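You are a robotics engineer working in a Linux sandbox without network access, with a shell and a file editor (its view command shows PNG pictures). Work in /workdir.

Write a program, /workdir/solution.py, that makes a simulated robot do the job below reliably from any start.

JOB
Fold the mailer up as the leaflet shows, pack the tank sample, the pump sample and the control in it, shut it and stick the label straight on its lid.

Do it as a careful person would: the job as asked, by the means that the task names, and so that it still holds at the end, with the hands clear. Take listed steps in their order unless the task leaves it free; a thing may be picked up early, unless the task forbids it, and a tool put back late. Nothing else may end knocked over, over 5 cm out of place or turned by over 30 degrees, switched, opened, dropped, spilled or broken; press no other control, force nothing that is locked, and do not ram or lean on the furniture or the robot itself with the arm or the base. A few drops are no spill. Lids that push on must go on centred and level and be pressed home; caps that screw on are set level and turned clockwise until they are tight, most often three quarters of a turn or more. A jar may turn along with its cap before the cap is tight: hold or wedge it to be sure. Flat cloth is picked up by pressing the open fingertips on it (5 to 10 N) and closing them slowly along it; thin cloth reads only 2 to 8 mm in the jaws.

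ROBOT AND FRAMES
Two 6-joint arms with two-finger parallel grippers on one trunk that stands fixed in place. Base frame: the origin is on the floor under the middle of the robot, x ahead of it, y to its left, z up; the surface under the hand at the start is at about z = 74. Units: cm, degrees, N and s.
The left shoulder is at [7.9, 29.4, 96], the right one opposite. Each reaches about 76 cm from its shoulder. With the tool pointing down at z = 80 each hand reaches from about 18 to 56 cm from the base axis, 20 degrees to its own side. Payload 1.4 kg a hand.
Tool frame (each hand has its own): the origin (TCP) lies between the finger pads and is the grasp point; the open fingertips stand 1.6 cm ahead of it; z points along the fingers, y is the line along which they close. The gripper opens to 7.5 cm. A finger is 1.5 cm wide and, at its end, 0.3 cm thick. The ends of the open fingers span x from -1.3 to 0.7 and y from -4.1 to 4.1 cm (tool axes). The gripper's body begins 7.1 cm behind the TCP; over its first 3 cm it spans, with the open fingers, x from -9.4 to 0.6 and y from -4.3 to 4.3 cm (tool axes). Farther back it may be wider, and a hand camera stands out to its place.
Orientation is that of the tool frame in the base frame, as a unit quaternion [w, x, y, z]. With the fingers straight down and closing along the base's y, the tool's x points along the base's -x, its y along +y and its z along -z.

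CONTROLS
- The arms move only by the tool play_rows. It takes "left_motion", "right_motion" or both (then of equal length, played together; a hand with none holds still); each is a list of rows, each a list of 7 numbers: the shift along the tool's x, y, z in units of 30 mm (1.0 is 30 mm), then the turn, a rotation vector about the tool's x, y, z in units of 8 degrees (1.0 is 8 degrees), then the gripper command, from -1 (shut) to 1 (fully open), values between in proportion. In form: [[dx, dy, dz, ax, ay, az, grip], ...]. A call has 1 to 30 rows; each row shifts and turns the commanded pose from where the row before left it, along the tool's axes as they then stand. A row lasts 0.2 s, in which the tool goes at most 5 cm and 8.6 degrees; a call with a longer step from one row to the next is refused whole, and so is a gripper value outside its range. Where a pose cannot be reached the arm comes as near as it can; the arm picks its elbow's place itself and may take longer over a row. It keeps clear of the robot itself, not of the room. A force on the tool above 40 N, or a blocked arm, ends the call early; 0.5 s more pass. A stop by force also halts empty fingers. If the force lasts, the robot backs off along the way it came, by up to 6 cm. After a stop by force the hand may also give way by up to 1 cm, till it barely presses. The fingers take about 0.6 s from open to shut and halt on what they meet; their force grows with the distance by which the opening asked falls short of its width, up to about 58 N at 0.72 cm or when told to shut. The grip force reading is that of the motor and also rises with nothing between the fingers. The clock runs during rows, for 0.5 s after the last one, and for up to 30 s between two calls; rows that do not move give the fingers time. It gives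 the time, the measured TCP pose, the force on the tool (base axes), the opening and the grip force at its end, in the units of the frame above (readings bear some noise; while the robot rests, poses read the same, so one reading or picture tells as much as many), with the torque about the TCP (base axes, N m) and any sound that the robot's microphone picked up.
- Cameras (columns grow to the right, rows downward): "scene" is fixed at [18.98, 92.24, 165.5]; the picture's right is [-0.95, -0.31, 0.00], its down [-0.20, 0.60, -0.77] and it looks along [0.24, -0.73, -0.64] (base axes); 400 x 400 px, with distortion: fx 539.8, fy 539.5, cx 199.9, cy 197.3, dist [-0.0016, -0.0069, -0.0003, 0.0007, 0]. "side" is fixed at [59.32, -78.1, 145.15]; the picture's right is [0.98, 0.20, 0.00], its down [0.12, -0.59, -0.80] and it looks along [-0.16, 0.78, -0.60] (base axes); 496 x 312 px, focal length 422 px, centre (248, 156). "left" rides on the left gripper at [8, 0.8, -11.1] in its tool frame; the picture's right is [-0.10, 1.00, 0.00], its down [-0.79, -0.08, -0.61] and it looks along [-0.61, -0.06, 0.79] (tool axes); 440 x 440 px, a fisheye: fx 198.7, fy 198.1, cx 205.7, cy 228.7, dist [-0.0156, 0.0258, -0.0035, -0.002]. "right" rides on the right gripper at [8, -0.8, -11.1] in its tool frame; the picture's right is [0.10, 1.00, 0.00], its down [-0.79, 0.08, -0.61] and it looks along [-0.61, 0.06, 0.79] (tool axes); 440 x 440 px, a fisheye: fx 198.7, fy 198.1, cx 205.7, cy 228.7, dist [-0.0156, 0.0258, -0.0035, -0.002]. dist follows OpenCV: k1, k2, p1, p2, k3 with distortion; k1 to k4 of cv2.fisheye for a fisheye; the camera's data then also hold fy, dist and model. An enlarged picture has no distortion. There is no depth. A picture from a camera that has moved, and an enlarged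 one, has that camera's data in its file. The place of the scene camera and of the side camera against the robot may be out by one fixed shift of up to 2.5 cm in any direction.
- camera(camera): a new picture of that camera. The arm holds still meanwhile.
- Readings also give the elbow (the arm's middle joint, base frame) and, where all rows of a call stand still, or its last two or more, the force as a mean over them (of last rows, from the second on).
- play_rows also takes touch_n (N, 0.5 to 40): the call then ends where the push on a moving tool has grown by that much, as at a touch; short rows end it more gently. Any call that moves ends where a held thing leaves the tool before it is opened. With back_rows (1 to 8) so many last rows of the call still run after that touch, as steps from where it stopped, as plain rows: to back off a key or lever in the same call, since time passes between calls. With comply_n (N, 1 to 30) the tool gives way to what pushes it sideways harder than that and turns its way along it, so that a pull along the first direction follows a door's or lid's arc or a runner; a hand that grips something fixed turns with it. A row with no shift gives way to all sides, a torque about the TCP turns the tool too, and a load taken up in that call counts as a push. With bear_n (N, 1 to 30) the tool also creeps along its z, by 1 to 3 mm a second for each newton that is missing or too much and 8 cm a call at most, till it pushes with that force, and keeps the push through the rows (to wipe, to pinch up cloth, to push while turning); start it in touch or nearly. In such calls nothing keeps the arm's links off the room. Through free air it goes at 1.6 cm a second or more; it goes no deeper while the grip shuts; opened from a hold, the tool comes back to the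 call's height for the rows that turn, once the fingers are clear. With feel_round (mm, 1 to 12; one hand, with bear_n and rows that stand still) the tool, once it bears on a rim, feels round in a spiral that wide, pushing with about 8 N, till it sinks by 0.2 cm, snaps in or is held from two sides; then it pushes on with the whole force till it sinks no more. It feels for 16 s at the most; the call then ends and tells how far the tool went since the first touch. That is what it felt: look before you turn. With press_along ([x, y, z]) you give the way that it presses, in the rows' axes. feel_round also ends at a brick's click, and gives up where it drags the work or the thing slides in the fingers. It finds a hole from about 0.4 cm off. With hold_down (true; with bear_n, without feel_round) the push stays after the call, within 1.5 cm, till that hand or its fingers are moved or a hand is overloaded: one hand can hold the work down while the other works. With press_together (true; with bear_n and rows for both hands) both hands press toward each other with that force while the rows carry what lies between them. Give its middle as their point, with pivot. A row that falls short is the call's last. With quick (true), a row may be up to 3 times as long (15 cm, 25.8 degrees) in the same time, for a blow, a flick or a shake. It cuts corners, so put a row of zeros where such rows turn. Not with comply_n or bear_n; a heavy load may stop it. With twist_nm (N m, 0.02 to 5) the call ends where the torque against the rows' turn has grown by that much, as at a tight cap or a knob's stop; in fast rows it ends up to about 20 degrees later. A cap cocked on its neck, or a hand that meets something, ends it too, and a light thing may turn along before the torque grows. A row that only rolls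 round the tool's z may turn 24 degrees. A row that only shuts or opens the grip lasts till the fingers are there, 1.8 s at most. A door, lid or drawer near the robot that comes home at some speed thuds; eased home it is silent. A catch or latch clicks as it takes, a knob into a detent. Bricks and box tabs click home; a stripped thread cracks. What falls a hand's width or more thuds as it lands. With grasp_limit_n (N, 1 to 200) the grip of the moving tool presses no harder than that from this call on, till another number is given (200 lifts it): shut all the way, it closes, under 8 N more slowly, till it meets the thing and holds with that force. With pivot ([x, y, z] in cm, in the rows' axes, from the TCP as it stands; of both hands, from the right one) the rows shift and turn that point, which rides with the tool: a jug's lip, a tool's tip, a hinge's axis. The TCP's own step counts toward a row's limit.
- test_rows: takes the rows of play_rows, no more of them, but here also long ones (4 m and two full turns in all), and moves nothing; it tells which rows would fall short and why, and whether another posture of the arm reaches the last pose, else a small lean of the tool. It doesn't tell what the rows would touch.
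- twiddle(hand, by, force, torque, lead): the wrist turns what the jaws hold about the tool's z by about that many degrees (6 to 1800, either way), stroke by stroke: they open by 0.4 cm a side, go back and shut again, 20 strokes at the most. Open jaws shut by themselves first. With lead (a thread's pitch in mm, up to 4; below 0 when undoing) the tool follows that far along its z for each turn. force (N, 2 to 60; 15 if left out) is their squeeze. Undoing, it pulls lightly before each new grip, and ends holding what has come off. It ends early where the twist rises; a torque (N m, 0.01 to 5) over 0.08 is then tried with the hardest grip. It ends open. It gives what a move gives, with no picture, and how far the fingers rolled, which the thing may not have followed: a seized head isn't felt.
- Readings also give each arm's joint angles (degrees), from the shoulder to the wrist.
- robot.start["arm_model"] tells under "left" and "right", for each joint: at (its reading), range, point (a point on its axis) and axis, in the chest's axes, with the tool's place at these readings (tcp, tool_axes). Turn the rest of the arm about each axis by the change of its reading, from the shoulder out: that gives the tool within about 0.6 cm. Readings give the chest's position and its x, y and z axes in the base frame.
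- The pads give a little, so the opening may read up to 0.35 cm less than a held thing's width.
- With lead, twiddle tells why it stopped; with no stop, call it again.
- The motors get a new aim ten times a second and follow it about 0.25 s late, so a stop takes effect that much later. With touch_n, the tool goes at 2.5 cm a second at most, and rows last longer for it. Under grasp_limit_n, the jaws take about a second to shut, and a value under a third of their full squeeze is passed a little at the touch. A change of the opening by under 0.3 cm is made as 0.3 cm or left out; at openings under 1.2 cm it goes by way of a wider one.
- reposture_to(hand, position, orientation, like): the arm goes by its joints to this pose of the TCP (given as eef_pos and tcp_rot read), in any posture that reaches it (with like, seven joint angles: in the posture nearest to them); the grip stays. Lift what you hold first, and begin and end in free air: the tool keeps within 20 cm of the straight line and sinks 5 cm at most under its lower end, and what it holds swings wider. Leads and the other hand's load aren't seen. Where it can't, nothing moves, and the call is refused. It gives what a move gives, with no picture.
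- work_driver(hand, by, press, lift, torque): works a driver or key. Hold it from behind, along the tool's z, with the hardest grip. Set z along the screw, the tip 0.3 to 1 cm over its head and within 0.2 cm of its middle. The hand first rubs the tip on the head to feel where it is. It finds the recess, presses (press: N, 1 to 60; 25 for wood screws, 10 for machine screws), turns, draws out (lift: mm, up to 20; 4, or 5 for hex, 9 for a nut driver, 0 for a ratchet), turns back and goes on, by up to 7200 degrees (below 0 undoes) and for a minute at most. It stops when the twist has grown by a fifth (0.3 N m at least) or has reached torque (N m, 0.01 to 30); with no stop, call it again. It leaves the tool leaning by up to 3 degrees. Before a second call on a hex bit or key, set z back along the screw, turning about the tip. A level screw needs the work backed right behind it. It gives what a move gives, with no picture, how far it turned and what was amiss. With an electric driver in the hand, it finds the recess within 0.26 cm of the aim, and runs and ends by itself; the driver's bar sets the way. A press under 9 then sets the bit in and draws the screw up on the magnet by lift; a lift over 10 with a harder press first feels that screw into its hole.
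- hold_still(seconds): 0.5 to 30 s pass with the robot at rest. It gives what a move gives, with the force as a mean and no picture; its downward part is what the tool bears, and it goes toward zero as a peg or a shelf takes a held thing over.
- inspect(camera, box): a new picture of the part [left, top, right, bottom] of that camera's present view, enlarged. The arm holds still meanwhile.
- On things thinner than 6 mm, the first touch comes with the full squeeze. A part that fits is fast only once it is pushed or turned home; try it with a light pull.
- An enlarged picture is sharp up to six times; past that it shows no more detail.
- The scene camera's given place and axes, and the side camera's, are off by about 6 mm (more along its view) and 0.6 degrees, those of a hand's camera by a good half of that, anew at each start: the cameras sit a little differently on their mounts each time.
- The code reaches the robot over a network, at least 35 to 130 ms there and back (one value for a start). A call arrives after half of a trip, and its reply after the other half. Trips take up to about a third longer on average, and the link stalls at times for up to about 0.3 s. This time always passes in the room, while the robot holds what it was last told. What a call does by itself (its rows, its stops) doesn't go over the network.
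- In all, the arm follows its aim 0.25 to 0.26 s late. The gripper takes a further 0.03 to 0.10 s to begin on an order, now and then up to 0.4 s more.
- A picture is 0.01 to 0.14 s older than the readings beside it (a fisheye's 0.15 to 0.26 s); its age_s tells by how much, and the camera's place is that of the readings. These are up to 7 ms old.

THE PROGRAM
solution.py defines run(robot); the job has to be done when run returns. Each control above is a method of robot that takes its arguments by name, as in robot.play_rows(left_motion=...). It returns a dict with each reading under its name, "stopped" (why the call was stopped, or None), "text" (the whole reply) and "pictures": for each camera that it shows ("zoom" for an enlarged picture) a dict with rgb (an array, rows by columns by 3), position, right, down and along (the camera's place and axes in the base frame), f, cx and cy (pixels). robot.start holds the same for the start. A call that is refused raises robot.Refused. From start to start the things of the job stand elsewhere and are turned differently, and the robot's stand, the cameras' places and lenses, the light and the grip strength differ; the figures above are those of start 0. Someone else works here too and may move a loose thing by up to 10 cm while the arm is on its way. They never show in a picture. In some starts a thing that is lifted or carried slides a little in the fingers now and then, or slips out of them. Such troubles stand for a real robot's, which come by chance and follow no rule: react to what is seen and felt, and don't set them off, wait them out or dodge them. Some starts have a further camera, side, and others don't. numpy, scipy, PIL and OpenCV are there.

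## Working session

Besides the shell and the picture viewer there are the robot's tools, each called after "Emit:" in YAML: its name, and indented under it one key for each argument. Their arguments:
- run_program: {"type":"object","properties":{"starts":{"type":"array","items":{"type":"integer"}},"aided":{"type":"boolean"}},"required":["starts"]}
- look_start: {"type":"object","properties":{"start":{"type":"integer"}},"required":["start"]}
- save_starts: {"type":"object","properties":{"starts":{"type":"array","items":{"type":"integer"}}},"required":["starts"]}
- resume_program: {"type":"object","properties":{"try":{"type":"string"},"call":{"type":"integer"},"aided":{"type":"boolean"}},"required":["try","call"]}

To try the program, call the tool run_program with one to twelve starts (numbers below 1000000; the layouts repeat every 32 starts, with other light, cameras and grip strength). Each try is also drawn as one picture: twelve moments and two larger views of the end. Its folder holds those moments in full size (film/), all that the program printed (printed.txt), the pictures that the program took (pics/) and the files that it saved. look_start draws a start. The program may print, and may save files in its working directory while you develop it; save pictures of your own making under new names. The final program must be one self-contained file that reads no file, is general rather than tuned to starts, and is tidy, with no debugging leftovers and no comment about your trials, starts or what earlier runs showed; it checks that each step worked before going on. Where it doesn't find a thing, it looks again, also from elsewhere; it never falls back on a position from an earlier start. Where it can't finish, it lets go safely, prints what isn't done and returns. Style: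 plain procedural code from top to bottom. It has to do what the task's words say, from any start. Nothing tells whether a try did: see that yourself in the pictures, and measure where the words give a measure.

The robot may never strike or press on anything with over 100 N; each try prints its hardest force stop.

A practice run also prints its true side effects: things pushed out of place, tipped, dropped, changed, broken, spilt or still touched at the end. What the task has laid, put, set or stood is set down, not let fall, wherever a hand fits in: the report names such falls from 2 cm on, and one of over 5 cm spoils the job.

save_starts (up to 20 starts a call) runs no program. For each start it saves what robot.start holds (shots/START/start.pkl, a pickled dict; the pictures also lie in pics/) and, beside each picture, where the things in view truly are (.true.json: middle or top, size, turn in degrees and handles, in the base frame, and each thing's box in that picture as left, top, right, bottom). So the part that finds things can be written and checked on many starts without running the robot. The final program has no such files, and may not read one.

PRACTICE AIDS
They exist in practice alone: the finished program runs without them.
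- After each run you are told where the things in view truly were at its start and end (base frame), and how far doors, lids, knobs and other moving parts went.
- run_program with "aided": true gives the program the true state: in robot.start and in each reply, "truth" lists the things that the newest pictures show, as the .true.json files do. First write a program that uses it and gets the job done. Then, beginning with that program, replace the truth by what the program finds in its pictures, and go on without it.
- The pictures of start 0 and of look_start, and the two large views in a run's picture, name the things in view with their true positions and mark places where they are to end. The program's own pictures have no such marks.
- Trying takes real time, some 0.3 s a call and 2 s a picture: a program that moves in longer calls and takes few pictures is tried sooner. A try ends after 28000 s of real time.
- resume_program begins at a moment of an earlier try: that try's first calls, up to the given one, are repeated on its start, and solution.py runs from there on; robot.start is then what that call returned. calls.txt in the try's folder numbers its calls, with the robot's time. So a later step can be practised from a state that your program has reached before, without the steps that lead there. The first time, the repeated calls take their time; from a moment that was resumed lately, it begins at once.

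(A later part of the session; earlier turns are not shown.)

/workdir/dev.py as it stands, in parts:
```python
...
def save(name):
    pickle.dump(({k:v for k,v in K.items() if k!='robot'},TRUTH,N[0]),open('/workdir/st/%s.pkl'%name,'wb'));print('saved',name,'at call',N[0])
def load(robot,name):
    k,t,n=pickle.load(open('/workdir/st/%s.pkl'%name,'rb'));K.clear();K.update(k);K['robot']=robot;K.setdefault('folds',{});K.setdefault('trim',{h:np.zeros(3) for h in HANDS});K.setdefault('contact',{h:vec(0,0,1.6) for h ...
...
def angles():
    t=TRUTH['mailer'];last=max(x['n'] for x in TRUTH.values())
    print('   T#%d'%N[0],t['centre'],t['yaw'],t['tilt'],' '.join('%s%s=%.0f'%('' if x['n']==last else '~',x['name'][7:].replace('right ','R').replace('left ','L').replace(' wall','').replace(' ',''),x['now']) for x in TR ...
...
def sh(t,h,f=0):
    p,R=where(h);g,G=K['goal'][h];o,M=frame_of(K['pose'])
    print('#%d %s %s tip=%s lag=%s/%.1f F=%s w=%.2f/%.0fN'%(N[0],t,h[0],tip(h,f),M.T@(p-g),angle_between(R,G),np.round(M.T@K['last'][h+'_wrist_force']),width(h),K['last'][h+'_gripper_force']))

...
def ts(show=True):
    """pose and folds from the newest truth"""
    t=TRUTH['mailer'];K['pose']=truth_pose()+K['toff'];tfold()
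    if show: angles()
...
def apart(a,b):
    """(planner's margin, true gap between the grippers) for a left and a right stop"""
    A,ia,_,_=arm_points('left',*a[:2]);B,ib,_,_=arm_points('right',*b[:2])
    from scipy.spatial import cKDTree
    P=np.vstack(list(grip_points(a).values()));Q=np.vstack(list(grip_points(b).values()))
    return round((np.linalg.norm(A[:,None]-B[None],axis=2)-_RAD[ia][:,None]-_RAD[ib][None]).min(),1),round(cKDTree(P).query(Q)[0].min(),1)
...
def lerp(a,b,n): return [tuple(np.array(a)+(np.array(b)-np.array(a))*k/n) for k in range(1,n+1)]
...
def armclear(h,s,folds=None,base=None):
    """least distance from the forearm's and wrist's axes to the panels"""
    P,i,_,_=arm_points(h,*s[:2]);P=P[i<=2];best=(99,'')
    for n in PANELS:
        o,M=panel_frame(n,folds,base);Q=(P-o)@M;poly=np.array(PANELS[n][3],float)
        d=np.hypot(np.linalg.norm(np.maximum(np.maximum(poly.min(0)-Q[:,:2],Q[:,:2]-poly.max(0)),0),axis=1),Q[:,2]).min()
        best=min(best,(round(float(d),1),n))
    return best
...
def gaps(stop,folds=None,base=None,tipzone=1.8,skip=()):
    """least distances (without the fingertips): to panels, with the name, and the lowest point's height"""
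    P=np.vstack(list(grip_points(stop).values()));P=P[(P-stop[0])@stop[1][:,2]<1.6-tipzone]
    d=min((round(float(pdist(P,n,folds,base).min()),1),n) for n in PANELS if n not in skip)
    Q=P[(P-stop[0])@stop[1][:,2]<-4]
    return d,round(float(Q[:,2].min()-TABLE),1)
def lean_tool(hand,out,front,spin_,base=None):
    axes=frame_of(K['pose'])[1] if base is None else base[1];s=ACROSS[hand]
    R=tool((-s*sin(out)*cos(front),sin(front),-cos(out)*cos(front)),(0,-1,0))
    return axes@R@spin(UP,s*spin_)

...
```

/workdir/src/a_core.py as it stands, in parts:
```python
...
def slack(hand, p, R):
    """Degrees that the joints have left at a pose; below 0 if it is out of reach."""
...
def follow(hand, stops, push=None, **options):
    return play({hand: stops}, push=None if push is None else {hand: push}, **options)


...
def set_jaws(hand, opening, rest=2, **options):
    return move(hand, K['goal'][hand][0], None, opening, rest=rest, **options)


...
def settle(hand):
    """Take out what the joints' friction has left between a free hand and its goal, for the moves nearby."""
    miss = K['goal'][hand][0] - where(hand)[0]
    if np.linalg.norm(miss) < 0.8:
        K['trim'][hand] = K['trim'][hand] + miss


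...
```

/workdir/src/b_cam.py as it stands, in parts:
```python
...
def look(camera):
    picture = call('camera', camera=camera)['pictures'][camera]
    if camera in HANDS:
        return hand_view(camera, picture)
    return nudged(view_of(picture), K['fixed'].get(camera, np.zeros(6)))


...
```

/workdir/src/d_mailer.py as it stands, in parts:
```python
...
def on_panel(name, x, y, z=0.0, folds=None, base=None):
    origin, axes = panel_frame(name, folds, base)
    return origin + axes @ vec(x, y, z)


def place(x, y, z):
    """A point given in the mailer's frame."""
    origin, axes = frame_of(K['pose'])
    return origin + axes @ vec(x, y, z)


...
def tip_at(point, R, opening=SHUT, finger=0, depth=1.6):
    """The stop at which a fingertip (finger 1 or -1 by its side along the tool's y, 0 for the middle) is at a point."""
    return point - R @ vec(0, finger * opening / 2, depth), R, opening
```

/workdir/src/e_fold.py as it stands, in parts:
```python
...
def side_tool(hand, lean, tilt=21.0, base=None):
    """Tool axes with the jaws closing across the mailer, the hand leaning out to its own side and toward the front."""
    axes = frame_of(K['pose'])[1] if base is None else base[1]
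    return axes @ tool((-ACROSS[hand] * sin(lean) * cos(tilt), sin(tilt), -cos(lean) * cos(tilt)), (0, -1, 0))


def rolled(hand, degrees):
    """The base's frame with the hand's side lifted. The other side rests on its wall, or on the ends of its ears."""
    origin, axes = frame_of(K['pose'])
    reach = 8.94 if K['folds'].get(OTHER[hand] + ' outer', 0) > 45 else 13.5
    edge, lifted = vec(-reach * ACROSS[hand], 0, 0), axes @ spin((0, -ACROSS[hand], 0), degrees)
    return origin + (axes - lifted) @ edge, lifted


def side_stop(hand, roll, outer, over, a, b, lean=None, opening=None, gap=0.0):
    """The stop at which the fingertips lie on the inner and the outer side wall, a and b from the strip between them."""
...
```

View /workdir/runs/074_start29/film.png

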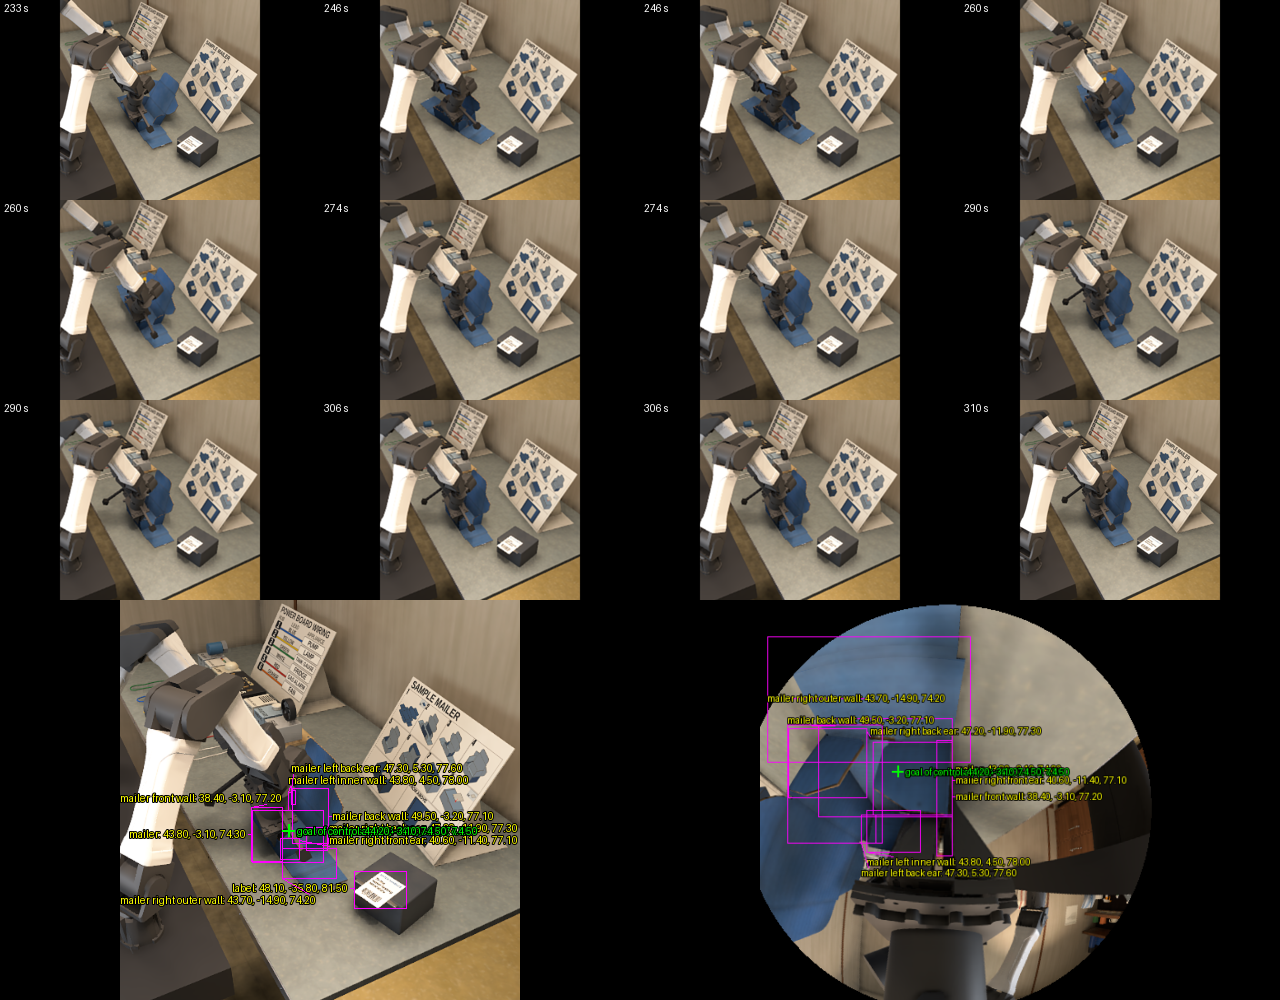

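```bash
cd /workdir; cat > t.py <<'E'
from dev import *
load(None,'preclick');ts(False)
print(K['pose'],K['folds'])
K['folds']['back']=85
import itertools
res=[]
for tilt,yl in ((33,-0.5),(40,0),(20,-2.5),(45,0.5)):
  RL=side_tool('left',0,tilt);L=tip_at(place(-8.47,yl,3),RL,1.0)
  print('L',tilt,yl,slack('left',*L[:2]),gaps(L,skip=('left outer','left inner','left top','left front ear','left back ear')))
  best=[]
  for out,front,sp,y in itertools.product((40,50,60,70),(0,10,20,30,40),(-90,-60,-30,0,30,60,90,180),(2.5,3.8)):
    R=lean_tool('right',out,front,sp);S=tip_at(place(-8.4,y,6.4),R)
    g=gaps(S,skip=('left top',))
    if g[0][0]<0.4: continue
    sl=slack('right',*S[:2])
    if sl<3: continue
    a=apart(L,S);best.append((min(a[0],a[1]),out,front,sp,y,g,round(sl),a,armclear('right',S)))
  for b in sorted(best,reverse=True)[:5]: print('   ',b)
E
python3 t.py
```

```text
[42.9 -3.98 -91.17] {'front': 86.8, 'back': 74.0, 'lid': 0.2, 'left front ear': 89.9, 'left back ear': 90.0, 'left outer': 90.5, 'left top': 56.7, 'left inner': 122.6, 'right front ear': 96.0, 'right back ear': 83.8, 'right outer': 0.9, 'right top': 1.2, 'right inner': 1.3, 'right wing': 1.2, 'left wing': 4.3}
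L 33 -0.5 57.169710720491 ((1.8, 'front'), 7.4)
    (np.float64(0.1), 70, 40, -30, 2.5, ((1.0, 'left inner'), 3.1), 13, (np.float64(0.1), np.float64(0.1)), (8.5, 'front'))
    (np.float64(-0.1), 60, 40, 0, 2.5, ((0.8, 'front'), 5.7), 24, (np.float64(-0.1), np.float64(0.0)), (8.9, 'front'))
    (np.float64(-0.1), 50, 40, 30, 2.5, ((0.9, 'left inner'), 6.6), 28, (np.float64(-0.1), np.float64(0.1)), (8.9, 'front'))
    (np.float64(-0.2), 40, 40, 60, 2.5, ((0.9, 'left inner'), 5.3), 4, (np.float64(-0.2), np.float64(0.1)), (8.9, 'front'))
    (np.float64(-0.4), 70, 10, -90, 2.5, ((0.4, 'lid'), 1.9), 34, (np.float64(-0.4), np.float64(0.2)), (6.8, 'tuck'))
L 40 0 50.97388077229431 ((1.6, 'front'), 6.4)
    (np.float64(0.1), 50, 40, 30, 2.5, ((0.9, 'left inner'), 6.6), 28, (np.float64(0.1), np.float64(0.1)), (8.9, 'front'))
    (np.float64(0.0), 70, 40, -30, 2.5, ((1.0, 'left inner'), 3.1), 13, (np.float64(0.0), np.float64(0.1)), (8.5, 'front'))
    (np.float64(-0.0), 60, 40, 0, 2.5, ((0.8, 'front'), 5.7), 24, (np.float64(-0.0), np.float64(0.1)), (8.9, 'front'))
    (np.float64(-0.2), 70, 10, -90, 2.5, ((0.4, 'lid'), 1.9), 34, (np.float64(-0.2), np.float64(0.1)), (6.8, 'tuck'))
    (np.float64(-0.6), 40, 40, 60, 2.5, ((0.9, 'left inner'), 5.3), 4, (np.float64(-0.6), np.float64(0.1)), (8.9, 'front'))
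L 20 -2.5 59.142839127014625 ((1.0, 'front'), 8.1)
    (np.float64(0.1), 70, 40, -30, 2.5, ((1.0, 'left inner'), 3.1), 13, (np.float64(0.3), np.float64(0.1)), (8.5, 'front'))
    (np.float64(0.1), 40, 30, 60, 2.5, ((0.5, 'lid'), 5.9), 7, (np.float64(0.1), np.float64(0.1)), (9.7, 'lid'))
    (np.float64(0.0), 60, 40, 0, 2.5, ((0.8, 'front'), 5.7), 24, (np.float64(0.0), np.float64(0.2)), (8.9, 'front'))
    (np.float64(-0.1), 50, 40, 30, 2.5, ((0.9, 'left inner'), 6.6), 28, (np.float64(-0.1), np.float64(0.2)), (8.9, 'front'))
    (np.float64(-0.2), 40, 40, 60, 3.8, ((0.9, 'left inner'), 5.3), 4, (np.float64(-0.2), np.float64(0.1)), (9.0, 'front'))
L 45 0.5 47.235097015136034 ((1.4, 'front'), 5.1)
    (np.float64(0.1), 70, 10, -90, 2.5, ((0.4, 'lid'), 1.9), 34, (np.float64(0.1), np.float64(0.2)), (6.8, 'tuck'))
    (np.float64(0.1), 50, 40, 30, 2.5, ((0.9, 'left inner'), 6.6), 28, (np.float64(0.1), np.float64(0.1)), (8.9, 'front'))
    (np.float64(0.0), 60, 40, 0, 2.5, ((0.8, 'front'), 5.7), 24, (np.float64(0.0), np.float64(0.1)), (8.9, 'front'))
    (np.float64(-0.1), 70, 40, -30, 2.5, ((1.0, 'left inner'), 3.1), 13, (np.float64(-0.1), np.float64(0.1)), (8.5, 'front'))
    (np.float64(-0.6), 70, 30, -60, 2.5, ((0.6, 'front'), 1.6), 22, (np.float64(-0.6), np.float64(0.2)), (10.0, 'lid'))
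```

```bash
cd /workdir; cat > solution.py <<'E'
import sys; sys.path.insert(0,'/workdir')
from dev import *
def run(robot):
    load(robot,'preclick');h='left';ts()
    def s(t): look(h);sh(t,h);angles()
    s('start')
    R=side_tool(h,0,25)
    def at(z,w,y=-0.3): return tip_at(place(-8.47,y,z),R,w)
    follow(h,[at(2.2,1.5),at(4.0,1.5)],push=0,speed=0.5,rest=1);s('aligned')
    for w in(0.9,0.6):
        follow(h,[at(4.0,w)],rest=3);s('shut%.1f'%w)
        for z,f in((3.7,8),(3.4,16),(3.0,22)):
            follow(h,[at(z,w)],push=-f*UP,speed=0.3,rest=3);s('down%d'%f)
        follow(h,[at(3.4,w)],push=-3*UP);follow(h,[at(3.4,2.5),at(3.4,2.5)],rest=2,push=0,speed=0.5);s('loose')
        follow(h,[at(4.0,1.5)],speed=0.5)
E
```

```text
(no output)
```

Emit:
resume_program:
  try: "073_start29"
  call: 169
  aided: true

```text
start 29: the program ran to its end; ended at 315 s after 27 calls; force stops 0; side effects: lab box front is still touched; lab box left side is still touched; lab box left inner is still touched; picture: runs/075_start29/film.png
truly, at the start (base frame, cm): mailer middle [39.6, -6.9, 74.1], turned -90.0 degrees; tank sample middle [58.1, 24.5, 75.7], turned -67.0 degrees; mailer inside top [40.0, -6.9, 74.3], turned -90.0 degrees; pump sample middle [47.1, 17.0, 75.7], turned -46.0 degrees; control middle [58.3, 9.7, 75.7], turned 124.0 degrees; label middle [48.1, -35.8, 81.5], turned -74.0 degrees; mailer right outer wall middle [39.6, -18.6, 74.1], turned to -0.0 degrees (shut 90.0, open 0.0); mailer right front ear middle [31.7, -17.6, 74.1], turned to -0.0 degrees (shut 90.0, open 0.0); mailer right wall top middle [39.6, -21.9, 74.1], turned to -0.0 degrees (shut 90.0, open 0.0); red lead middle [38.4, 56.0, 74.2]; mailer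 right inner wall middle [39.6, -25.0, 74.1], turned to -0.0 degrees (shut 90.0, open 0.0); white lead middle [38.4, 44.0, 74.2]; mailer front wall middle [31.6, -6.9, 74.1], turned to 0.0 degrees (shut 90.0, open 0.0); mailer right back ear middle [47.5, -17.6, 74.1], turned to 0.0 degrees (shut 90.0, open 0.0); mailer back wall middle [47.7, -6.9, 74.1], turned to -0.0 degrees (shut 90.0, open 0.0); red plug middle [50.4, 53.8, 74.6], turned -90.0 degrees
truly, at the end (base frame, cm): mailer middle [43.3, -3.2, 74.4], turned -91.0 degrees; tank sample middle [58.1, 24.5, 75.7], turned -67.0 degrees; mailer inside top [43.7, -3.2, 74.6], turned -91.0 degrees; pump sample middle [48.0, 19.6, 75.7], turned -41.0 degrees; control middle [55.7, 16.8, 75.7], turned 79.0 degrees; label middle [48.1, -35.8, 81.5], turned -74.0 degrees; mailer left inner wall middle [43.4, 4.6, 78.0], turned to 119.0 degrees (shut 90.0, open 0.0); mailer left outer wall middle [43.4, 5.6, 77.5], turned to 90.2 degrees (shut 90.0, open 0.0); mailer left front ear middle [40.4, 5.3, 77.3], turned to 90.0 degrees (shut 90.0, open 0.0); mailer left wall top middle [43.3, 5.3, 80.6], turned to 51.6 degrees (shut 90.0, open 0.0); mailer right front ear middle [40.2, -11.4, 77.1], turned to 96.0 degrees (shut 90.0, open 0.0); mailer left back ear middle [46.8, 5.3, 77.7], turned to 89.7 degrees (shut 90.0, open 0.0); mailer front wall middle [38.1, -3.2, 77.2], turned to 88.4 degrees (shut 90.0, open 0.0); mailer right outer wall middle [43.2, -14.9, 74.3], turned to 0.8 degrees (shut 90.0, open 0.0); mailer right back ear middle [46.7, -12.0, 77.4], turned to 83.8 degrees (shut 90.0, open 0.0); mailer left lid wing middle [50.3, 6.4, 85.3], turned to 4.2 degrees (shut 90.0, open 0.0)
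truly, parts that move: mailer right outer wall turns from 90 (shut) to 0 (open) degrees: -0 at the start, -0 to 1.5 on the way, 0.8 at the end; mailer right front ear turns from 90 (shut) to 0 (open) degrees: -0 at the start, -0 to 96 on the way, 96 at the end; mailer right wall top turns from 90 (shut) to 0 (open) degrees: -0 at the start, -0 to 1.2 on the way, 1.2 at the end; mailer right inner wall turns from 90 (shut) to 0 (open) degrees: -0 at the start, -0 to -0 on the way, -0 at the end; mailer front wall turns from 90 (shut) to 0 (open) degrees: 0 at the start, 0 to 88.6 on the way, 88.4 at the end; mailer right back ear turns from 90 (shut) to 0 (open) degrees: 0 at the start, 0 to 83.8 on the way, 83.8 at the end; mailer back wall turns from 90 (shut) to 0 (open) degrees: -0 at the start, -0 to 79.3 on the way, 79.2 at the end; mailer left front ear turns from 90 (shut) to 0 (open) degrees: 89.9 at the start, 89.9 to 90.4 on the way, 90 at the end
 Rfrontear=96 ~Rwalltop=1 ~Rinner=1 front=87 Rbackear=84 back=76 Louter=90 Lfrontear=90 Lbackear=90 Lwalltop=51 Linner=122 ~Rlidwing=1 ~Llidwing=4
   ! 177 stopped in row 7 (left hand): the held thing left the tool; the commanded pose is now the measured one
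#178 down16 l tip=[-8.76 -1.39 1.64] lag=[0 0 0]/0.0 F=[0 0 1] w=1.06/10N
   T#178 [43.5, -3.4, 74.2] -90.0 0 Rfrontear=96 ~Rwalltop=1 ~Rinner=1 front=87 Rbackear=84 back=77 Louter=90 Lfrontear=90 Lbackear=90 Lwalltop=55 Linner=122 ~Rlidwing=1 ~Llidwing=4
#180 down22 l tip=[-8.9 -1.59 0.43] lag=[-0.4 -1.19 -2.53]/3.9 F=[-2 -1 18] w=1.02/8N
   T#180 [43.4, -3.4, 74.2] -90.0 0 Rfrontear=96 ~Rwalltop=1 ~Rinner=1 front=87 Rbackear=84 back=77 Louter=90 Lfrontear=90 Lbackear=90 Lwalltop=56 Linner=122 ~Rlidwing=1 ~Llidwing=4
#183 loose l tip=[-8.71 -0.97 2.48] lag=[-0.23 -0.64 -0.9]/1.2 F=[-1 -1 0] w=2.54/1N
   T#183 [43.5, -2.9, 74.4] -90.0 1 Rfrontear=96 ~Rwalltop=1 ~Rinner=1 front=87 Rbackear=84 back=78 Louter=90 Lfrontear=90 Lbackear=89 Lwalltop=46 Linner=114 ~Rlidwing=1 ~Llidwing=4
   ! 184 stopped in row 2 (left hand): the held thing left the tool; the commanded pose is now the measured one
#186 shut0.6 l tip=[-9.3 -1.08 2.69] lag=[-0.78 -0.73 -1.29]/2.5 F=[1 1 -3] w=0.86/26N
   T#186 [43.4, -2.9, 74.6] -90.0 2 Rfrontear=96 ~Rwalltop=1 ~Rinner=1 front=89 Rbackear=84 back=78 Louter=90 Lfrontear=90 Lbackear=90 Lwalltop=57 Linner=122 ~Rlidwing=1 ~Llidwing=4
#188 down8 l tip=[-9.01 -1.33 2.16] lag=[-0.51 -0.97 -1.51]/2.4 F=[0 1 3] w=0.86/25N
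   T#188 [43.2, -3.3, 74.3] -90.0 1 Rfrontear=96 ~Rwalltop=1 ~Rinner=1 front=89 Rbackear=84 back=79 Louter=90 Lfrontear=90 Lbackear=90 Lwalltop=58 Linner=122 ~Rlidwing=1 ~Llidwing=4
#190 down16 l tip=[-8.89 -1.48 1.85] lag=[-0.4 -1.11 -1.52]/2.8 F=[0 0 13] w=0.86/26N
   T#190 [43.1, -3.4, 74.2] -90.0 0 Rfrontear=96 ~Rwalltop=1 ~Rinner=1 front=88 Rbackear=84 back=79 Louter=90 Lfrontear=90 Lbackear=90 Lwalltop=58 Linner=121 ~Rlidwing=1 ~Llidwing=4
#192 down22 l tip=[-8.9 -1.53 1.66] lag=[-0.4 -1.14 -1.31]/3.5 F=[-4 -6 24] w=0.86/25N
   T#192 [43.1, -3.5, 74.1] -90.0 0 Rfrontear=96 ~Rwalltop=1 ~Rinner=1 front=88 Rbackear=84 back=79 Louter=90 Lfrontear=90 Lbackear=90 Lwalltop=60 Linner=120 ~Rlidwing=1 ~Llidwing=4
#195 loose l tip=[-8.46 -0.83 2.66] lag=[0.01 -0.5 -0.73]/1.1 F=[1 1 -1] w=2.48/1N
   T#195 [43.4, -3.2, 74.3] -91.0 1 Rfrontear=96 ~Rwalltop=1 ~Rinner=1 front=87 Rbackear=84 back=79 Louter=89 Lfrontear=90 Lbackear=89 Lwalltop=50 Linner=109 ~Rlidwing=1 ~Llidwing=4
```

```bash
cd /workdir; cat > solution.py <<'E'
import sys; sys.path.insert(0,'/workdir')
from dev import *
def stop(hand,top,inner,a,b,lean=None,opening=None,gap=0.0,tilt=None,y=0):
    side=ACROSS[hand];base=rolled(hand,0)
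    folds={hand+' outer':90,hand+' top':top,hand+' inner':inner}
    upper=on_panel(hand+' inner',side*(15.24+a),y,-CARD/2-gap,folds,base)
    chord=(upper-on_panel(hand+' outer',side*(14.6-b),y,-CARD/2,folds,base))@base[1]
    lean=np.degrees(np.arctan2(chord[2],-side*chord[0])) if lean is None else lean
    R=side_tool(hand,lean,np.interp(top+inner,(20,110),(21,33)) if tilt is None else tilt,base)
    finger=1 if R[:,1]@base[1]@vec(-side*cos(lean),0,sin(lean))>0 else -1
    return tip_at(upper,R,np.linalg.norm(chord) if opening is None else opening,finger)
def run(robot):
    load(robot,'raisedL');h='left';ts();side=-1
    def s(t): look(h);sh(t,h);angles()
    follow(h, [side_stop(h, 0, fold, 10, 4, 0, 55, 5, 0.2) for fold in np.linspace(35, 88, 5)], speed=1.5, push=2 * way(-side, 0, 0))
    for a, b in (((10, 55), (50, 52)), ((50, 52), (80, 47))):
        follow(h, [side_stop(h, 0, 90, over, 4, 0, lean, 5.4, 0.1) for over, lean in lerp(a, b, 3)], speed=1,
               push=5 * way(-side * cos(b[0]), 0, -sin(b[0])), rest=1)
    s('80')
    follow(h,[stop(h,65,15,a,a+0.6) for a in(3,2,1.2,0.8)],speed=0.6,push=-3*UP,rest=1);s('near')
    for f in(8,16):
        follow(h,[stop(h,90,10,0.8,1.4)],speed=0.3,push=-f*UP,rest=12);s('press%d'%f)
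    save('creasedL')
    for i,a,f in((35,1.5,10),(60,2,10),(78,2,10),(92,2,12)):
        follow(h,[stop(h,90,i,a,a+0.4*cos(i))],speed=0.3,turning=4,push=-f*UP,rest=2);s('in%d'%i)
    p,R,w=K['goal'][h][0],K['goal'][h][1],0.5
    follow(h,[(p,R,0.4)],rest=3);s('squeeze')
    follow(h,[(p,R,2.5)],rest=3,push=0);s('open')
E
```

```text
(no output)
```

Emit:
resume_program:
  try: "073_start29"
  call: 158
  aided: true

```text
start 29: the program ran to its end; ended at 303 s after 22 calls; force stops 0; side effects: lab box front is still touched; lab box left side is still touched; lab box left inner is still touched; picture: runs/076_start29/film.png
truly, at the start (base frame, cm): mailer middle [39.6, -6.9, 74.1], turned -90.0 degrees; tank sample middle [58.1, 24.5, 75.7], turned -67.0 degrees; mailer inside top [40.0, -6.9, 74.3], turned -90.0 degrees; pump sample middle [47.1, 17.0, 75.7], turned -46.0 degrees; control middle [58.3, 9.7, 75.7], turned 124.0 degrees; label middle [48.1, -35.8, 81.5], turned -74.0 degrees; mailer right outer wall middle [39.6, -18.6, 74.1], turned to -0.0 degrees (shut 90.0, open 0.0); mailer right front ear middle [31.7, -17.6, 74.1], turned to -0.0 degrees (shut 90.0, open 0.0); mailer right wall top middle [39.6, -21.9, 74.1], turned to -0.0 degrees (shut 90.0, open 0.0); red lead middle [38.4, 56.0, 74.2]; mailer right inner wall middle [39.6, -25.0, 74.1], turned to -0.0 degrees (shut 90.0, open 0.0); white lead middle [38.4, 44.0, 74.2]; mailer front wall middle [31.6, -6.9, 74.1], turned to 0.0 degrees (shut 90.0, open 0.0); mailer right back ear middle [47.5, -17.6, 74.1], turned to 0.0 degrees (shut 90.0, open 0.0); mailer back wall middle [47.7, -6.9, 74.1], turned to -0.0 degrees (shut 90.0, open 0.0); red plug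 middle [50.4, 53.8, 74.6], turned -90.0 degrees
truly, at the end (base frame, cm): mailer middle [43.6, -3.1, 74.2], turned -89.0 degrees; tank sample middle [58.1, 24.5, 75.7], turned -67.0 degrees; mailer inside top [44.0, -3.1, 74.3], turned -89.0 degrees; pump sample middle [48.0, 19.6, 75.7], turned -41.0 degrees; control middle [55.7, 16.8, 75.7], turned 79.0 degrees; label middle [48.1, -35.8, 81.5], turned -74.0 degrees; mailer left inner wall middle [43.5, 4.1, 78.0], turned to 113.4 degrees (shut 90.0, open 0.0); mailer left wall top middle [43.4, 5.5, 80.3], turned to 40.8 degrees (shut 90.0, open 0.0); mailer left outer wall middle [43.4, 5.7, 77.1], turned to 89.5 degrees (shut 90.0, open 0.0); mailer left front ear middle [40.4, 5.3, 77.1], turned to 90.1 degrees (shut 90.0, open 0.0); mailer right front ear middle [40.7, -11.4, 77.1], turned to 96.0 degrees (shut 90.0, open 0.0); mailer left back ear middle [47.1, 5.5, 77.4], turned to 89.3 degrees (shut 90.0, open 0.0); mailer front wall middle [38.3, -3.2, 77.1], turned to 86.6 degrees (shut 90.0, open 0.0); mailer right outer wall middle [43.8, -14.9, 74.2], turned to 0.7 degrees (shut 90.0, open 0.0); mailer right back ear middle [47.4, -11.8, 77.4], turned to 83.8 degrees (shut 90.0, open 0.0); mailer back wall middle [49.5, -3.0, 77.0], turned to 75.5 degrees (shut 90.0, open 0.0)
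truly, parts that move: mailer right outer wall turns from 90 (shut) to 0 (open) degrees: -0 at the start, -0 to 8.2 on the way, 0.7 at the end; mailer right front ear turns from 90 (shut) to 0 (open) degrees: -0 at the start, -0 to 96.2 on the way, 96 at the end; mailer right wall top turns from 90 (shut) to 0 (open) degrees: -0 at the start, -0 to 2.9 on the way, 1.3 at the end; mailer right inner wall turns from 90 (shut) to 0 (open) degrees: -0 at the start, -0 to 2.3 on the way, 1.3 at the end; mailer front wall turns from 90 (shut) to 0 (open) degrees: 0 at the start, 0 to 88.2 on the way, 86.6 at the end; mailer right back ear turns from 90 (shut) to 0 (open) degrees: 0 at the start, 0 to 83.9 on the way, 83.8 at the end; mailer back wall turns from 90 (shut) to 0 (open) degrees: -0 at the start, -0 to 92.7 on the way, 75.5 at the end; mailer left front ear turns from 90 (shut) to 0 (open) degrees: 91.8 at the start, 89.9 to 92.3 on the way, 90.1 at the end
ar=96 ~Rwalltop=1 ~Rinner=1 front=88 Rbackear=84 ~back=74 Louter=87 Lfrontear=92 Lbackear=88 Lwalltop=60 Linner=76 ~Rlidwing=1 Llidwing=4
#166 press8 l tip=[-8.51 -0.2 3.95] lag=[-0.34 -0.19 -1.29]/1.6 F=[-1 1 6] w=2.57/26N
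   T#166 [43.5, -3.4, 74.1] -89.0 0 Rfrontear=96 ~Rwalltop=1 ~Rinner=1 front=87 Rbackear=84 ~back=74 Louter=88 Lfrontear=92 Lbackear=89 Lwalltop=56 Linner=88 ~Rlidwing=1 Llidwing=4
#168 press16 l tip=[-8.5 -0.25 3.73] lag=[-0.34 -0.23 -1.5]/2.0 F=[-6 -8 23] w=2.57/30N
   T#168 [43.5, -3.4, 74.1] -89.0 0 Rfrontear=96 ~Rwalltop=1 ~Rinner=1 front=87 Rbackear=84 ~back=74 Louter=88 Lfrontear=92 Lbackear=89 Lwalltop=56 Linner=89 ~Rlidwing=1 Llidwing=4
saved creasedL at call 168
   ! 169 stopped in row 6 (left hand): the held thing left the tool; the commanded pose is now the measured one
#170 in35 l tip=[-8.08 -0.04 3.5] lag=[0 0 0]/0.0 F=[2 2 0] w=2.44/3N
   T#170 [43.7, -3.4, 74.2] -89.0 0 Rfrontear=96 ~Rwalltop=1 ~Rinner=1 front=87 Rbackear=84 ~back=74 Louter=89 Lfrontear=92 Lbackear=89 Lwalltop=54 Linner=99 ~Rlidwing=1 Llidwing=4
   ! 171 stopped in row 4 (left hand): the held thing left the tool; the commanded pose is now the measured one
#172 in60 l tip=[-8.24 -0.03 3.44] lag=[0 0 0]/0.0 F=[0 0 1] w=2.05/5N
   T#172 [43.8, -3.4, 74.2] -89.0 0 Rfrontear=96 ~Rwalltop=1 ~Rinner=1 front=87 Rbackear=84 ~back=74 Louter=89 Lfrontear=91 Lbackear=89 Lwalltop=49 Linner=108 ~Rlidwing=1 Llidwing=4
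#174 in78 l tip=[-8.37 -0.28 3.2] lag=[-0.1 -0.26 -0.74]/0.9 F=[-2 -2 10] w=1.62/14N
   T#174 [43.7, -3.3, 74.2] -89.0 0 Rfrontear=96 ~Rwalltop=1 ~Rinner=1 front=87 Rbackear=84 ~back=74 Louter=90 Lfrontear=91 Lbackear=89 Lwalltop=51 Linner=113 ~Rlidwing=1 Llidwing=4
#176 in92 l tip=[-8.61 -0.31 3.08] lag=[-0.11 -0.28 -0.86]/1.2 F=[-3 -2 12] w=1.02/19N
   T#176 [43.7, -3.3, 74.2] -89.0 0 Rfrontear=96 ~Rwalltop=1 ~Rinner=1 front=87 Rbackear=84 ~back=74 Louter=90 Lfrontear=90 Lbackear=90 Lwalltop=53 Linner=123 ~Rlidwing=1 Llidwing=4
#178 squeeze l tip=[-8.67 -0.32 3.06] lag=[-0.16 -0.29 -0.89]/1.2 F=[-3 -2 11] w=0.86/32N
   T#178 [43.7, -3.3, 74.2] -89.0 0 Rfrontear=96 ~Rwalltop=1 ~Rinner=1 front=87 Rbackear=84 ~back=74 Louter=90 Lfrontear=90 Lbackear=90 Lwalltop=55 Linner=123 ~Rlidwing=1 Llidwing=4
#180 open l tip=[-8.2 -0.34 3.38] lag=[0.3 -0.32 -0.57]/0.9 F=[5 5 -3] w=2.51/1N
   T#180 [43.6, -3.1, 74.2] -89.0 0 Rfrontear=96 ~Rwalltop=1 ~Rinner=1 front=87 Rbackear=84 back=76 Louter=90 Lfrontear=90 Lbackear=89 Lwalltop=41 Linner=114 ~Rlidwing=1 ~Llidwing=4
```

```bash
cd /workdir; cat $(ls -d runs/* | tail -1)/printed.txt | sed 's/~R[a-z]*=[0-9]* //g; s/R[a-z]*=[0-9]* //g'
```

```text
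   T#158 [43.4, -3.5, 74.2] -90.0 0 front=87 back=74 Louter=46 ~Lfrontear=92 ~Lbackear=81 Lwalltop=9 Linner=1 ~Llidwing=4
#162 80 l tip=[-7.2 -0.47 4.61] lag=[-0.86 -0.45 -0.77]/1.8 F=[-4 -1 5] w=5.38/0N
   T#162 [43.4, -3.5, 74.1] -90.0 0 front=87 ~back=74 Louter=90 Lfrontear=92 Lbackear=97 Lwalltop=62 Linner=26 Llidwing=4
#164 near l tip=[-8.36 -0.22 3.92] lag=[-0.11 -0.23 -1.56]/3.9 F=[4 1 3] w=3.23/47N
   T#164 [43.5, -3.4, 74.2] -89.0 1 front=88 ~back=74 Louter=87 Lfrontear=92 Lbackear=88 Lwalltop=60 Linner=76 Llidwing=4
#166 press8 l tip=[-8.51 -0.2 3.95] lag=[-0.34 -0.19 -1.29]/1.6 F=[-1 1 6] w=2.57/26N
   T#166 [43.5, -3.4, 74.1] -89.0 0 front=87 ~back=74 Louter=88 Lfrontear=92 Lbackear=89 Lwalltop=56 Linner=88 Llidwing=4
#168 press16 l tip=[-8.5 -0.25 3.73] lag=[-0.34 -0.23 -1.5]/2.0 F=[-6 -8 23] w=2.57/30N
   T#168 [43.5, -3.4, 74.1] -89.0 0 front=87 ~back=74 Louter=88 Lfrontear=92 Lbackear=89 Lwalltop=56 Linner=89 Llidwing=4
saved creasedL at call 168
   ! 169 stopped in row 6 (left hand): the held thing left the tool; the commanded pose is now the measured one
#170 in35 l tip=[-8.08 -0.04 3.5] lag=[0 0 0]/0.0 F=[2 2 0] w=2.44/3N
   T#170 [43.7, -3.4, 74.2] -89.0 0 front=87 ~back=74 Louter=89 Lfrontear=92 Lbackear=89 Lwalltop=54 Linner=99 Llidwing=4
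   ! 171 stopped in row 4 (left hand): the held thing left the tool; the commanded pose is now the measured one
#172 in60 l tip=[-8.24 -0.03 3.44] lag=[0 0 0]/0.0 F=[0 0 1] w=2.05/5N
   T#172 [43.8, -3.4, 74.2] -89.0 0 front=87 ~back=74 Louter=89 Lfrontear=91 Lbackear=89 Lwalltop=49 Linner=108 Llidwing=4
#174 in78 l tip=[-8.37 -0.28 3.2] lag=[-0.1 -0.26 -0.74]/0.9 F=[-2 -2 10] w=1.62/14N
   T#174 [43.7, -3.3, 74.2] -89.0 0 front=87 ~back=74 Louter=90 Lfrontear=91 Lbackear=89 Lwalltop=51 Linner=113 Llidwing=4
#176 in92 l tip=[-8.61 -0.31 3.08] lag=[-0.11 -0.28 -0.86]/1.2 F=[-3 -2 12] w=1.02/19N
   T#176 [43.7, -3.3, 74.2] -89.0 0 front=87 ~back=74 Louter=90 Lfrontear=90 Lbackear=90 Lwalltop=53 Linner=123 Llidwing=4
#178 squeeze l tip=[-8.67 -0.32 3.06] lag=[-0.16 -0.29 -0.89]/1.2 F=[-3 -2 11] w=0.86/32N
   T#178 [43.7, -3.3, 74.2] -89.0 0 front=87 ~back=74 Louter=90 Lfrontear=90 Lbackear=90 Lwalltop=55 Linner=123 Llidwing=4
#180 open l tip=[-8.2 -0.34 3.38] lag=[0.3 -0.32 -0.57]/0.9 F=[5 5 -3] w=2.51/1N
   T#180 [43.6, -3.1, 74.2] -89.0 0 front=87 back=76 Louter=90 Lfrontear=90 Lbackear=89 Lwalltop=41 Linner=114 ~Llidwing=4
```

```bash
cd /workdir; cat > pp.sh <<'E'
#!/bin/bash
cat $(ls -d runs/* | tail -1)/printed.txt | sed -E "${1:-s/xxx//}"
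E
chmod +x pp.sh
cat > solution.py <<'E'
import sys; sys.path.insert(0,'/workdir')
from dev import *
def run(robot):
    load(robot,'raisedL');h='left';ts();side=-1
    def s(t): look(h);sh(t,h,fin);angles()
    R=side_tool(h,55,25);fin=1 if R[:,1]@UP>0 else -1
    def at(x,z,w=2.4): return tip_at(place(side*x,0,z),R,w,fin)
    follow(h,[at(14.5,5.2)],speed=2);settle(h)
    follow(h,[at(13.4,5.3),at(11.8,6.7),at(10,7.3),at(8.6,7.3)],speed=0.8,push=1*way(-side,0,0),rest=1);s('up')
    follow(h,[at(7.7,6.9)],speed=0.3,push=way(-side*4,0,-3),rest=1);s('in')
    for f in(8,14,20):
        follow(h,[at(7.4,6.1)],speed=0.3,push=way(-side*3,0,-f),rest=6 if f<20 else 20);s('press%d'%f)
    follow(h,[at(7.7,6.9),at(8.2,7.6)],speed=0.3,push=0,rest=1);s('off')
    follow(h,[at(10.5,7.6)],speed=0.5,push=0,rest=1);s('off')
    save('creasedL')
    follow(h, [side_stop(h, 0, 70, 50, 4, 0, 52, 5.4, 0.1),side_stop(h, 0, 90, 60, 4, 0, 52, 5.4, 0.1)], speed=1)
    follow(h, [side_stop(h, 0, 90, 90, 4, 0, 45, 5.4, 0.1)], speed=1, push=5 * way(-side * .6, 0, -.8), rest=1);s('90')
    for a, b in ((90, 125), (125, 155), (155, 180)):
        follow(h, [side_stop(h, 0, 90, over, 4, 3.8) for over in np.linspace(a, b, 4)[1:]], speed=1, turning=4,
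               push=-(3 + 4 * sin(b)) * UP, rest=1);s(str(b))
    set_jaws(h,0.5,push=-8*UP);s('squeeze')
    set_jaws(h,2.5,push=0);s('open')
E
```

```text
(no output)
```

Emit:
resume_program:
  try: "073_start29"
  call: 158
  aided: true

```text
start 29: the program ran to its end; ended at 309 s after 28 calls; force stops 0; side effects: lab box front is still touched; lab box left side is still touched; lab box left inner is still touched; picture: runs/077_start29/film.png
truly, at the start (base frame, cm): mailer middle [39.6, -6.9, 74.1], turned -90.0 degrees; tank sample middle [58.1, 24.5, 75.7], turned -67.0 degrees; mailer inside top [40.0, -6.9, 74.3], turned -90.0 degrees; pump sample middle [47.1, 17.0, 75.7], turned -46.0 degrees; control middle [58.3, 9.7, 75.7], turned 124.0 degrees; label middle [48.1, -35.8, 81.5], turned -74.0 degrees; mailer right outer wall middle [39.6, -18.6, 74.1], turned to -0.0 degrees (shut 90.0, open 0.0); mailer right front ear middle [31.7, -17.6, 74.1], turned to -0.0 degrees (shut 90.0, open 0.0); mailer right wall top middle [39.6, -21.9, 74.1], turned to -0.0 degrees (shut 90.0, open 0.0); red lead middle [38.4, 56.0, 74.2]; mailer right inner wall middle [39.6, -25.0, 74.1], turned to -0.0 degrees (shut 90.0, open 0.0); white lead middle [38.4, 44.0, 74.2]; mailer front wall middle [31.6, -6.9, 74.1], turned to 0.0 degrees (shut 90.0, open 0.0); mailer right back ear middle [47.5, -17.6, 74.1], turned to 0.0 degrees (shut 90.0, open 0.0); mailer back wall middle [47.7, -6.9, 74.1], turned to -0.0 degrees (shut 90.0, open 0.0); red plug middle [50.4, 53.8, 74.6], turned -90.0 degrees
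truly, at the end (base frame, cm): mailer middle [43.7, -3.6, 74.3], turned -90.0 degrees; tank sample middle [58.1, 24.5, 75.7], turned -67.0 degrees; mailer inside top [44.1, -3.6, 74.4], turned -90.0 degrees; pump sample middle [48.0, 19.6, 75.7], turned -41.0 degrees; control middle [55.7, 16.8, 75.7], turned 79.0 degrees; label middle [48.1, -35.8, 81.5], turned -74.0 degrees; mailer left inner wall middle [43.8, 4.1, 77.9], turned to 120.8 degrees (shut 90.0, open 0.0); mailer left front ear middle [40.8, 4.9, 77.2], turned to 90.0 degrees (shut 90.0, open 0.0); mailer left outer wall middle [43.8, 5.2, 77.3], turned to 90.2 degrees (shut 90.0, open 0.0); mailer right front ear middle [40.6, -11.8, 77.0], turned to 96.0 degrees (shut 90.0, open 0.0); mailer left wall top middle [43.7, 4.9, 80.4], turned to 45.8 degrees (shut 90.0, open 0.0); mailer left back ear middle [47.4, 4.9, 77.6], turned to 89.7 degrees (shut 90.0, open 0.0); mailer front wall middle [38.4, -3.6, 77.1], turned to 87.4 degrees (shut 90.0, open 0.0); mailer right outer wall middle [43.6, -15.3, 74.2], turned to 0.8 degrees (shut 90.0, open 0.0); mailer right back ear middle [47.3, -12.4, 77.4], turned to 83.8 degrees (shut 90.0, open 0.0); mailer back wall middle [49.5, -3.7, 77.2], turned to 76.5 degrees (shut 90.0, open 0.0)
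truly, parts that move: mailer right outer wall turns from 90 (shut) to 0 (open) degrees: -0 at the start, -0 to 0.9 on the way, 0.8 at the end; mailer right front ear turns from 90 (shut) to 0 (open) degrees: -0 at the start, -0 to 96 on the way, 96 at the end; mailer right wall top turns from 90 (shut) to 0 (open) degrees: -0 at the start, -0 to 1.3 on the way, 1.2 at the end; mailer right inner wall turns from 90 (shut) to 0 (open) degrees: -0 at the start, -0 to 1.3 on the way, 1.3 at the end; mailer front wall turns from 90 (shut) to 0 (open) degrees: 0 at the start, 0 to 87.4 on the way, 87.4 at the end; mailer right back ear turns from 90 (shut) to 0 (open) degrees: 0 at the start, 0 to 83.8 on the way, 83.8 at the end; mailer back wall turns from 90 (shut) to 0 (open) degrees: -0 at the start, -0 to 76.5 on the way, 76.5 at the end; mailer left inner wall turns from 90 (shut) to 0 (open) degrees: 1.4 at the start, 1.3 to 122.9 on the way, 120.8 at the end
 ~Rinner=1 front=87 Rbackear=84 ~back=74 Louter=92 Lfrontear=148 Lbackear=109 Lwalltop=74 Linner=15 ~Rlidwing=1 Llidwing=4
#171 off l tip=[-8.22 0.06 7.45] lag=[-0.01 0.07 -0.16]/0.5 F=[1 2 -2] w=2.38/0N
   T#171 [43.5, -3.6, 74.2] -90.0 0 Rfrontear=96 ~Rwalltop=1 ~Rinner=1 front=87 Rbackear=84 ~back=74 Louter=86 Lfrontear=92 Lbackear=88 Lwalltop=47 Linner=5 ~Rlidwing=1 Llidwing=4
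#173 off l tip=[-10.55 0.16 7.41] lag=[-0.05 0.15 -0.18]/0.1 F=[2 1 -2] w=2.38/0N
   T#173 [43.5, -3.6, 74.2] -90.0 0 Rfrontear=96 ~Rwalltop=1 ~Rinner=1 front=87 Rbackear=84 ~back=74 Louter=68 Lfrontear=92 Lbackear=82 Lwalltop=46 Linner=5 ~Rlidwing=1 Llidwing=4
saved creasedL at call 173
#176 90 l tip=[-5.03 0.34 6.68] lag=[-0.69 0.31 0.05]/0.8 F=[-5 0 6] w=5.38/1N
   T#176 [43.5, -3.6, 74.1] -90.0 0 Rfrontear=96 ~Rwalltop=1 ~Rinner=1 front=87 Rbackear=84 ~back=74 Louter=90 Lfrontear=94 Lbackear=97 Lwalltop=66 Linner=19 ~Rlidwing=1 Llidwing=4
#178 125 l tip=[-5.2 -0.45 2.82] lag=[-0.34 -0.46 -1.22]/1.4 F=[0 0 4] w=4.52/1N
   T#178 [43.5, -3.6, 74.1] -90.0 0 Rfrontear=96 ~Rwalltop=1 ~Rinner=1 front=87 Rbackear=84 back=75 Louter=89 Lfrontear=92 Lbackear=93 Lwalltop=62 Linner=78 ~Rlidwing=1 ~Llidwing=4
   ! 179 stopped in row 7 (left hand): the held thing left the tool; the commanded pose is now the measured one
#180 155 l tip=[-6.36 -0.47 1.97] lag=[0 0 0]/0.0 F=[-1 0 -1] w=2.61/4N
   T#180 [43.5, -3.6, 74.2] -90.0 0 Rfrontear=96 ~Rwalltop=1 ~Rinner=1 front=87 Rbackear=84 back=75 Louter=89 Lfrontear=91 Lbackear=89 Lwalltop=55 Linner=104 ~Rlidwing=1 ~Llidwing=4
#182 180 l tip=[-7.78 -0.22 1.61] lag=[-0.02 -0.19 -0.31]/3.1 F=[-8 -2 4] w=1.35/25N
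   T#182 [43.8, -3.8, 74.2] -91.0 0 Rfrontear=96 Rwalltop=1 ~Rinner=1 front=87 Rbackear=84 ~back=75 Louter=90 Lfrontear=90 Lbackear=90 Lwalltop=57 Linner=122 ~Rlidwing=1 ~Llidwing=4
#184 squeeze l tip=[-7.69 -0.22 1.51] lag=[0.09 -0.19 -0.41]/3.5 F=[-7 -3 9] w=1.29/50N
   T#184 [43.8, -3.9, 74.2] -91.0 0 Rfrontear=96 Rwalltop=1 ~Rinner=1 front=87 Rbackear=84 ~back=75 Louter=90 Lfrontear=90 Lbackear=90 Lwalltop=56 Linner=123 ~Rlidwing=1 ~Llidwing=4
   ! 185 left hand out of reach, approached as far as the arm can: row 2 (row 2: the arm would meet the other arm; short by 0.5 cm and 1.0 degrees)
#186 open l tip=[-6.87 -0.25 1.69] lag=[0 0 0]/0.0 F=[-2 0 1] w=2.57/5N
   T#186 [43.7, -3.6, 74.3] -90.0 1 Rfrontear=96 ~Rwalltop=1 ~Rinner=1 front=87 Rbackear=84 back=76 Louter=90 Lfrontear=90 Lbackear=90 Lwalltop=46 Linner=121 ~Rlidwing=1 ~Llidwing=4
```

```bash
cd /workdir; ./pp.sh 's/~?R[a-z]*=[0-9]* //g' | head -16
```

```text
   T#158 [43.4, -3.5, 74.2] -90.0 0 front=87 back=74 Louter=46 ~Lfrontear=92 ~Lbackear=81 Lwalltop=9 Linner=1 ~Llidwing=4
#161 up l tip=[-8.92 0.01 6.9] lag=[-0.3 -0 -0.36]/0.6 F=[-2 -1 1] w=2.34/0N
   T#161 [43.4, -3.5, 74.2] -90.0 0 front=87 ~back=74 Louter=90 Lfrontear=92 Lbackear=90 Lwalltop=13 Linner=1 Llidwing=4
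#163 in l tip=[-8.41 0.2 6.87] lag=[-0.68 0.18 -0.01]/0.8 F=[-8 0 5] w=2.34/0N
   T#163 [43.4, -3.5, 74.1] -90.0 0 front=87 ~back=74 Louter=91 Lfrontear=110 Lbackear=93 Lwalltop=27 Linner=6 Llidwing=4
#165 press8 l tip=[-7.92 0.24 6.26] lag=[-0.5 0.23 0.14]/0.8 F=[-6 -3 10] w=2.38/2N
   T#165 [43.4, -3.5, 74.1] -90.0 0 front=87 ~back=74 Louter=92 Lfrontear=122 Lbackear=102 Lwalltop=66 Linner=6 Llidwing=4
#167 press14 l tip=[-7.76 0.26 5.98] lag=[-0.37 0.25 -0.19]/1.7 F=[-7 -3 15] w=2.44/4N
   T#167 [43.4, -3.5, 74.1] -90.0 0 front=87 ~back=74 Louter=92 Lfrontear=133 Lbackear=106 Lwalltop=73 Linner=11 Llidwing=4
#169 press20 l tip=[-7.52 0.3 5.67] lag=[-0.15 0.28 -0.57]/3.0 F=[-11 -7 23] w=2.54/9N
   T#169 [43.5, -3.6, 74.1] -90.0 0 front=87 ~back=74 Louter=92 Lfrontear=148 Lbackear=109 Lwalltop=74 Linner=15 Llidwing=4
#171 off l tip=[-8.22 0.06 7.45] lag=[-0.01 0.07 -0.16]/0.5 F=[1 2 -2] w=2.38/0N
   T#171 [43.5, -3.6, 74.2] -90.0 0 front=87 ~back=74 Louter=86 Lfrontear=92 Lbackear=88 Lwalltop=47 Linner=5 Llidwing=4
#173 off l tip=[-10.55 0.16 7.41] lag=[-0.05 0.15 -0.18]/0.1 F=[2 1 -2] w=2.38/0N
   T#173 [43.5, -3.6, 74.2] -90.0 0 front=87 ~back=74 Louter=68 Lfrontear=92 Lbackear=82 Lwalltop=46 Linner=5 Llidwing=4
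saved creasedL at call 173
```

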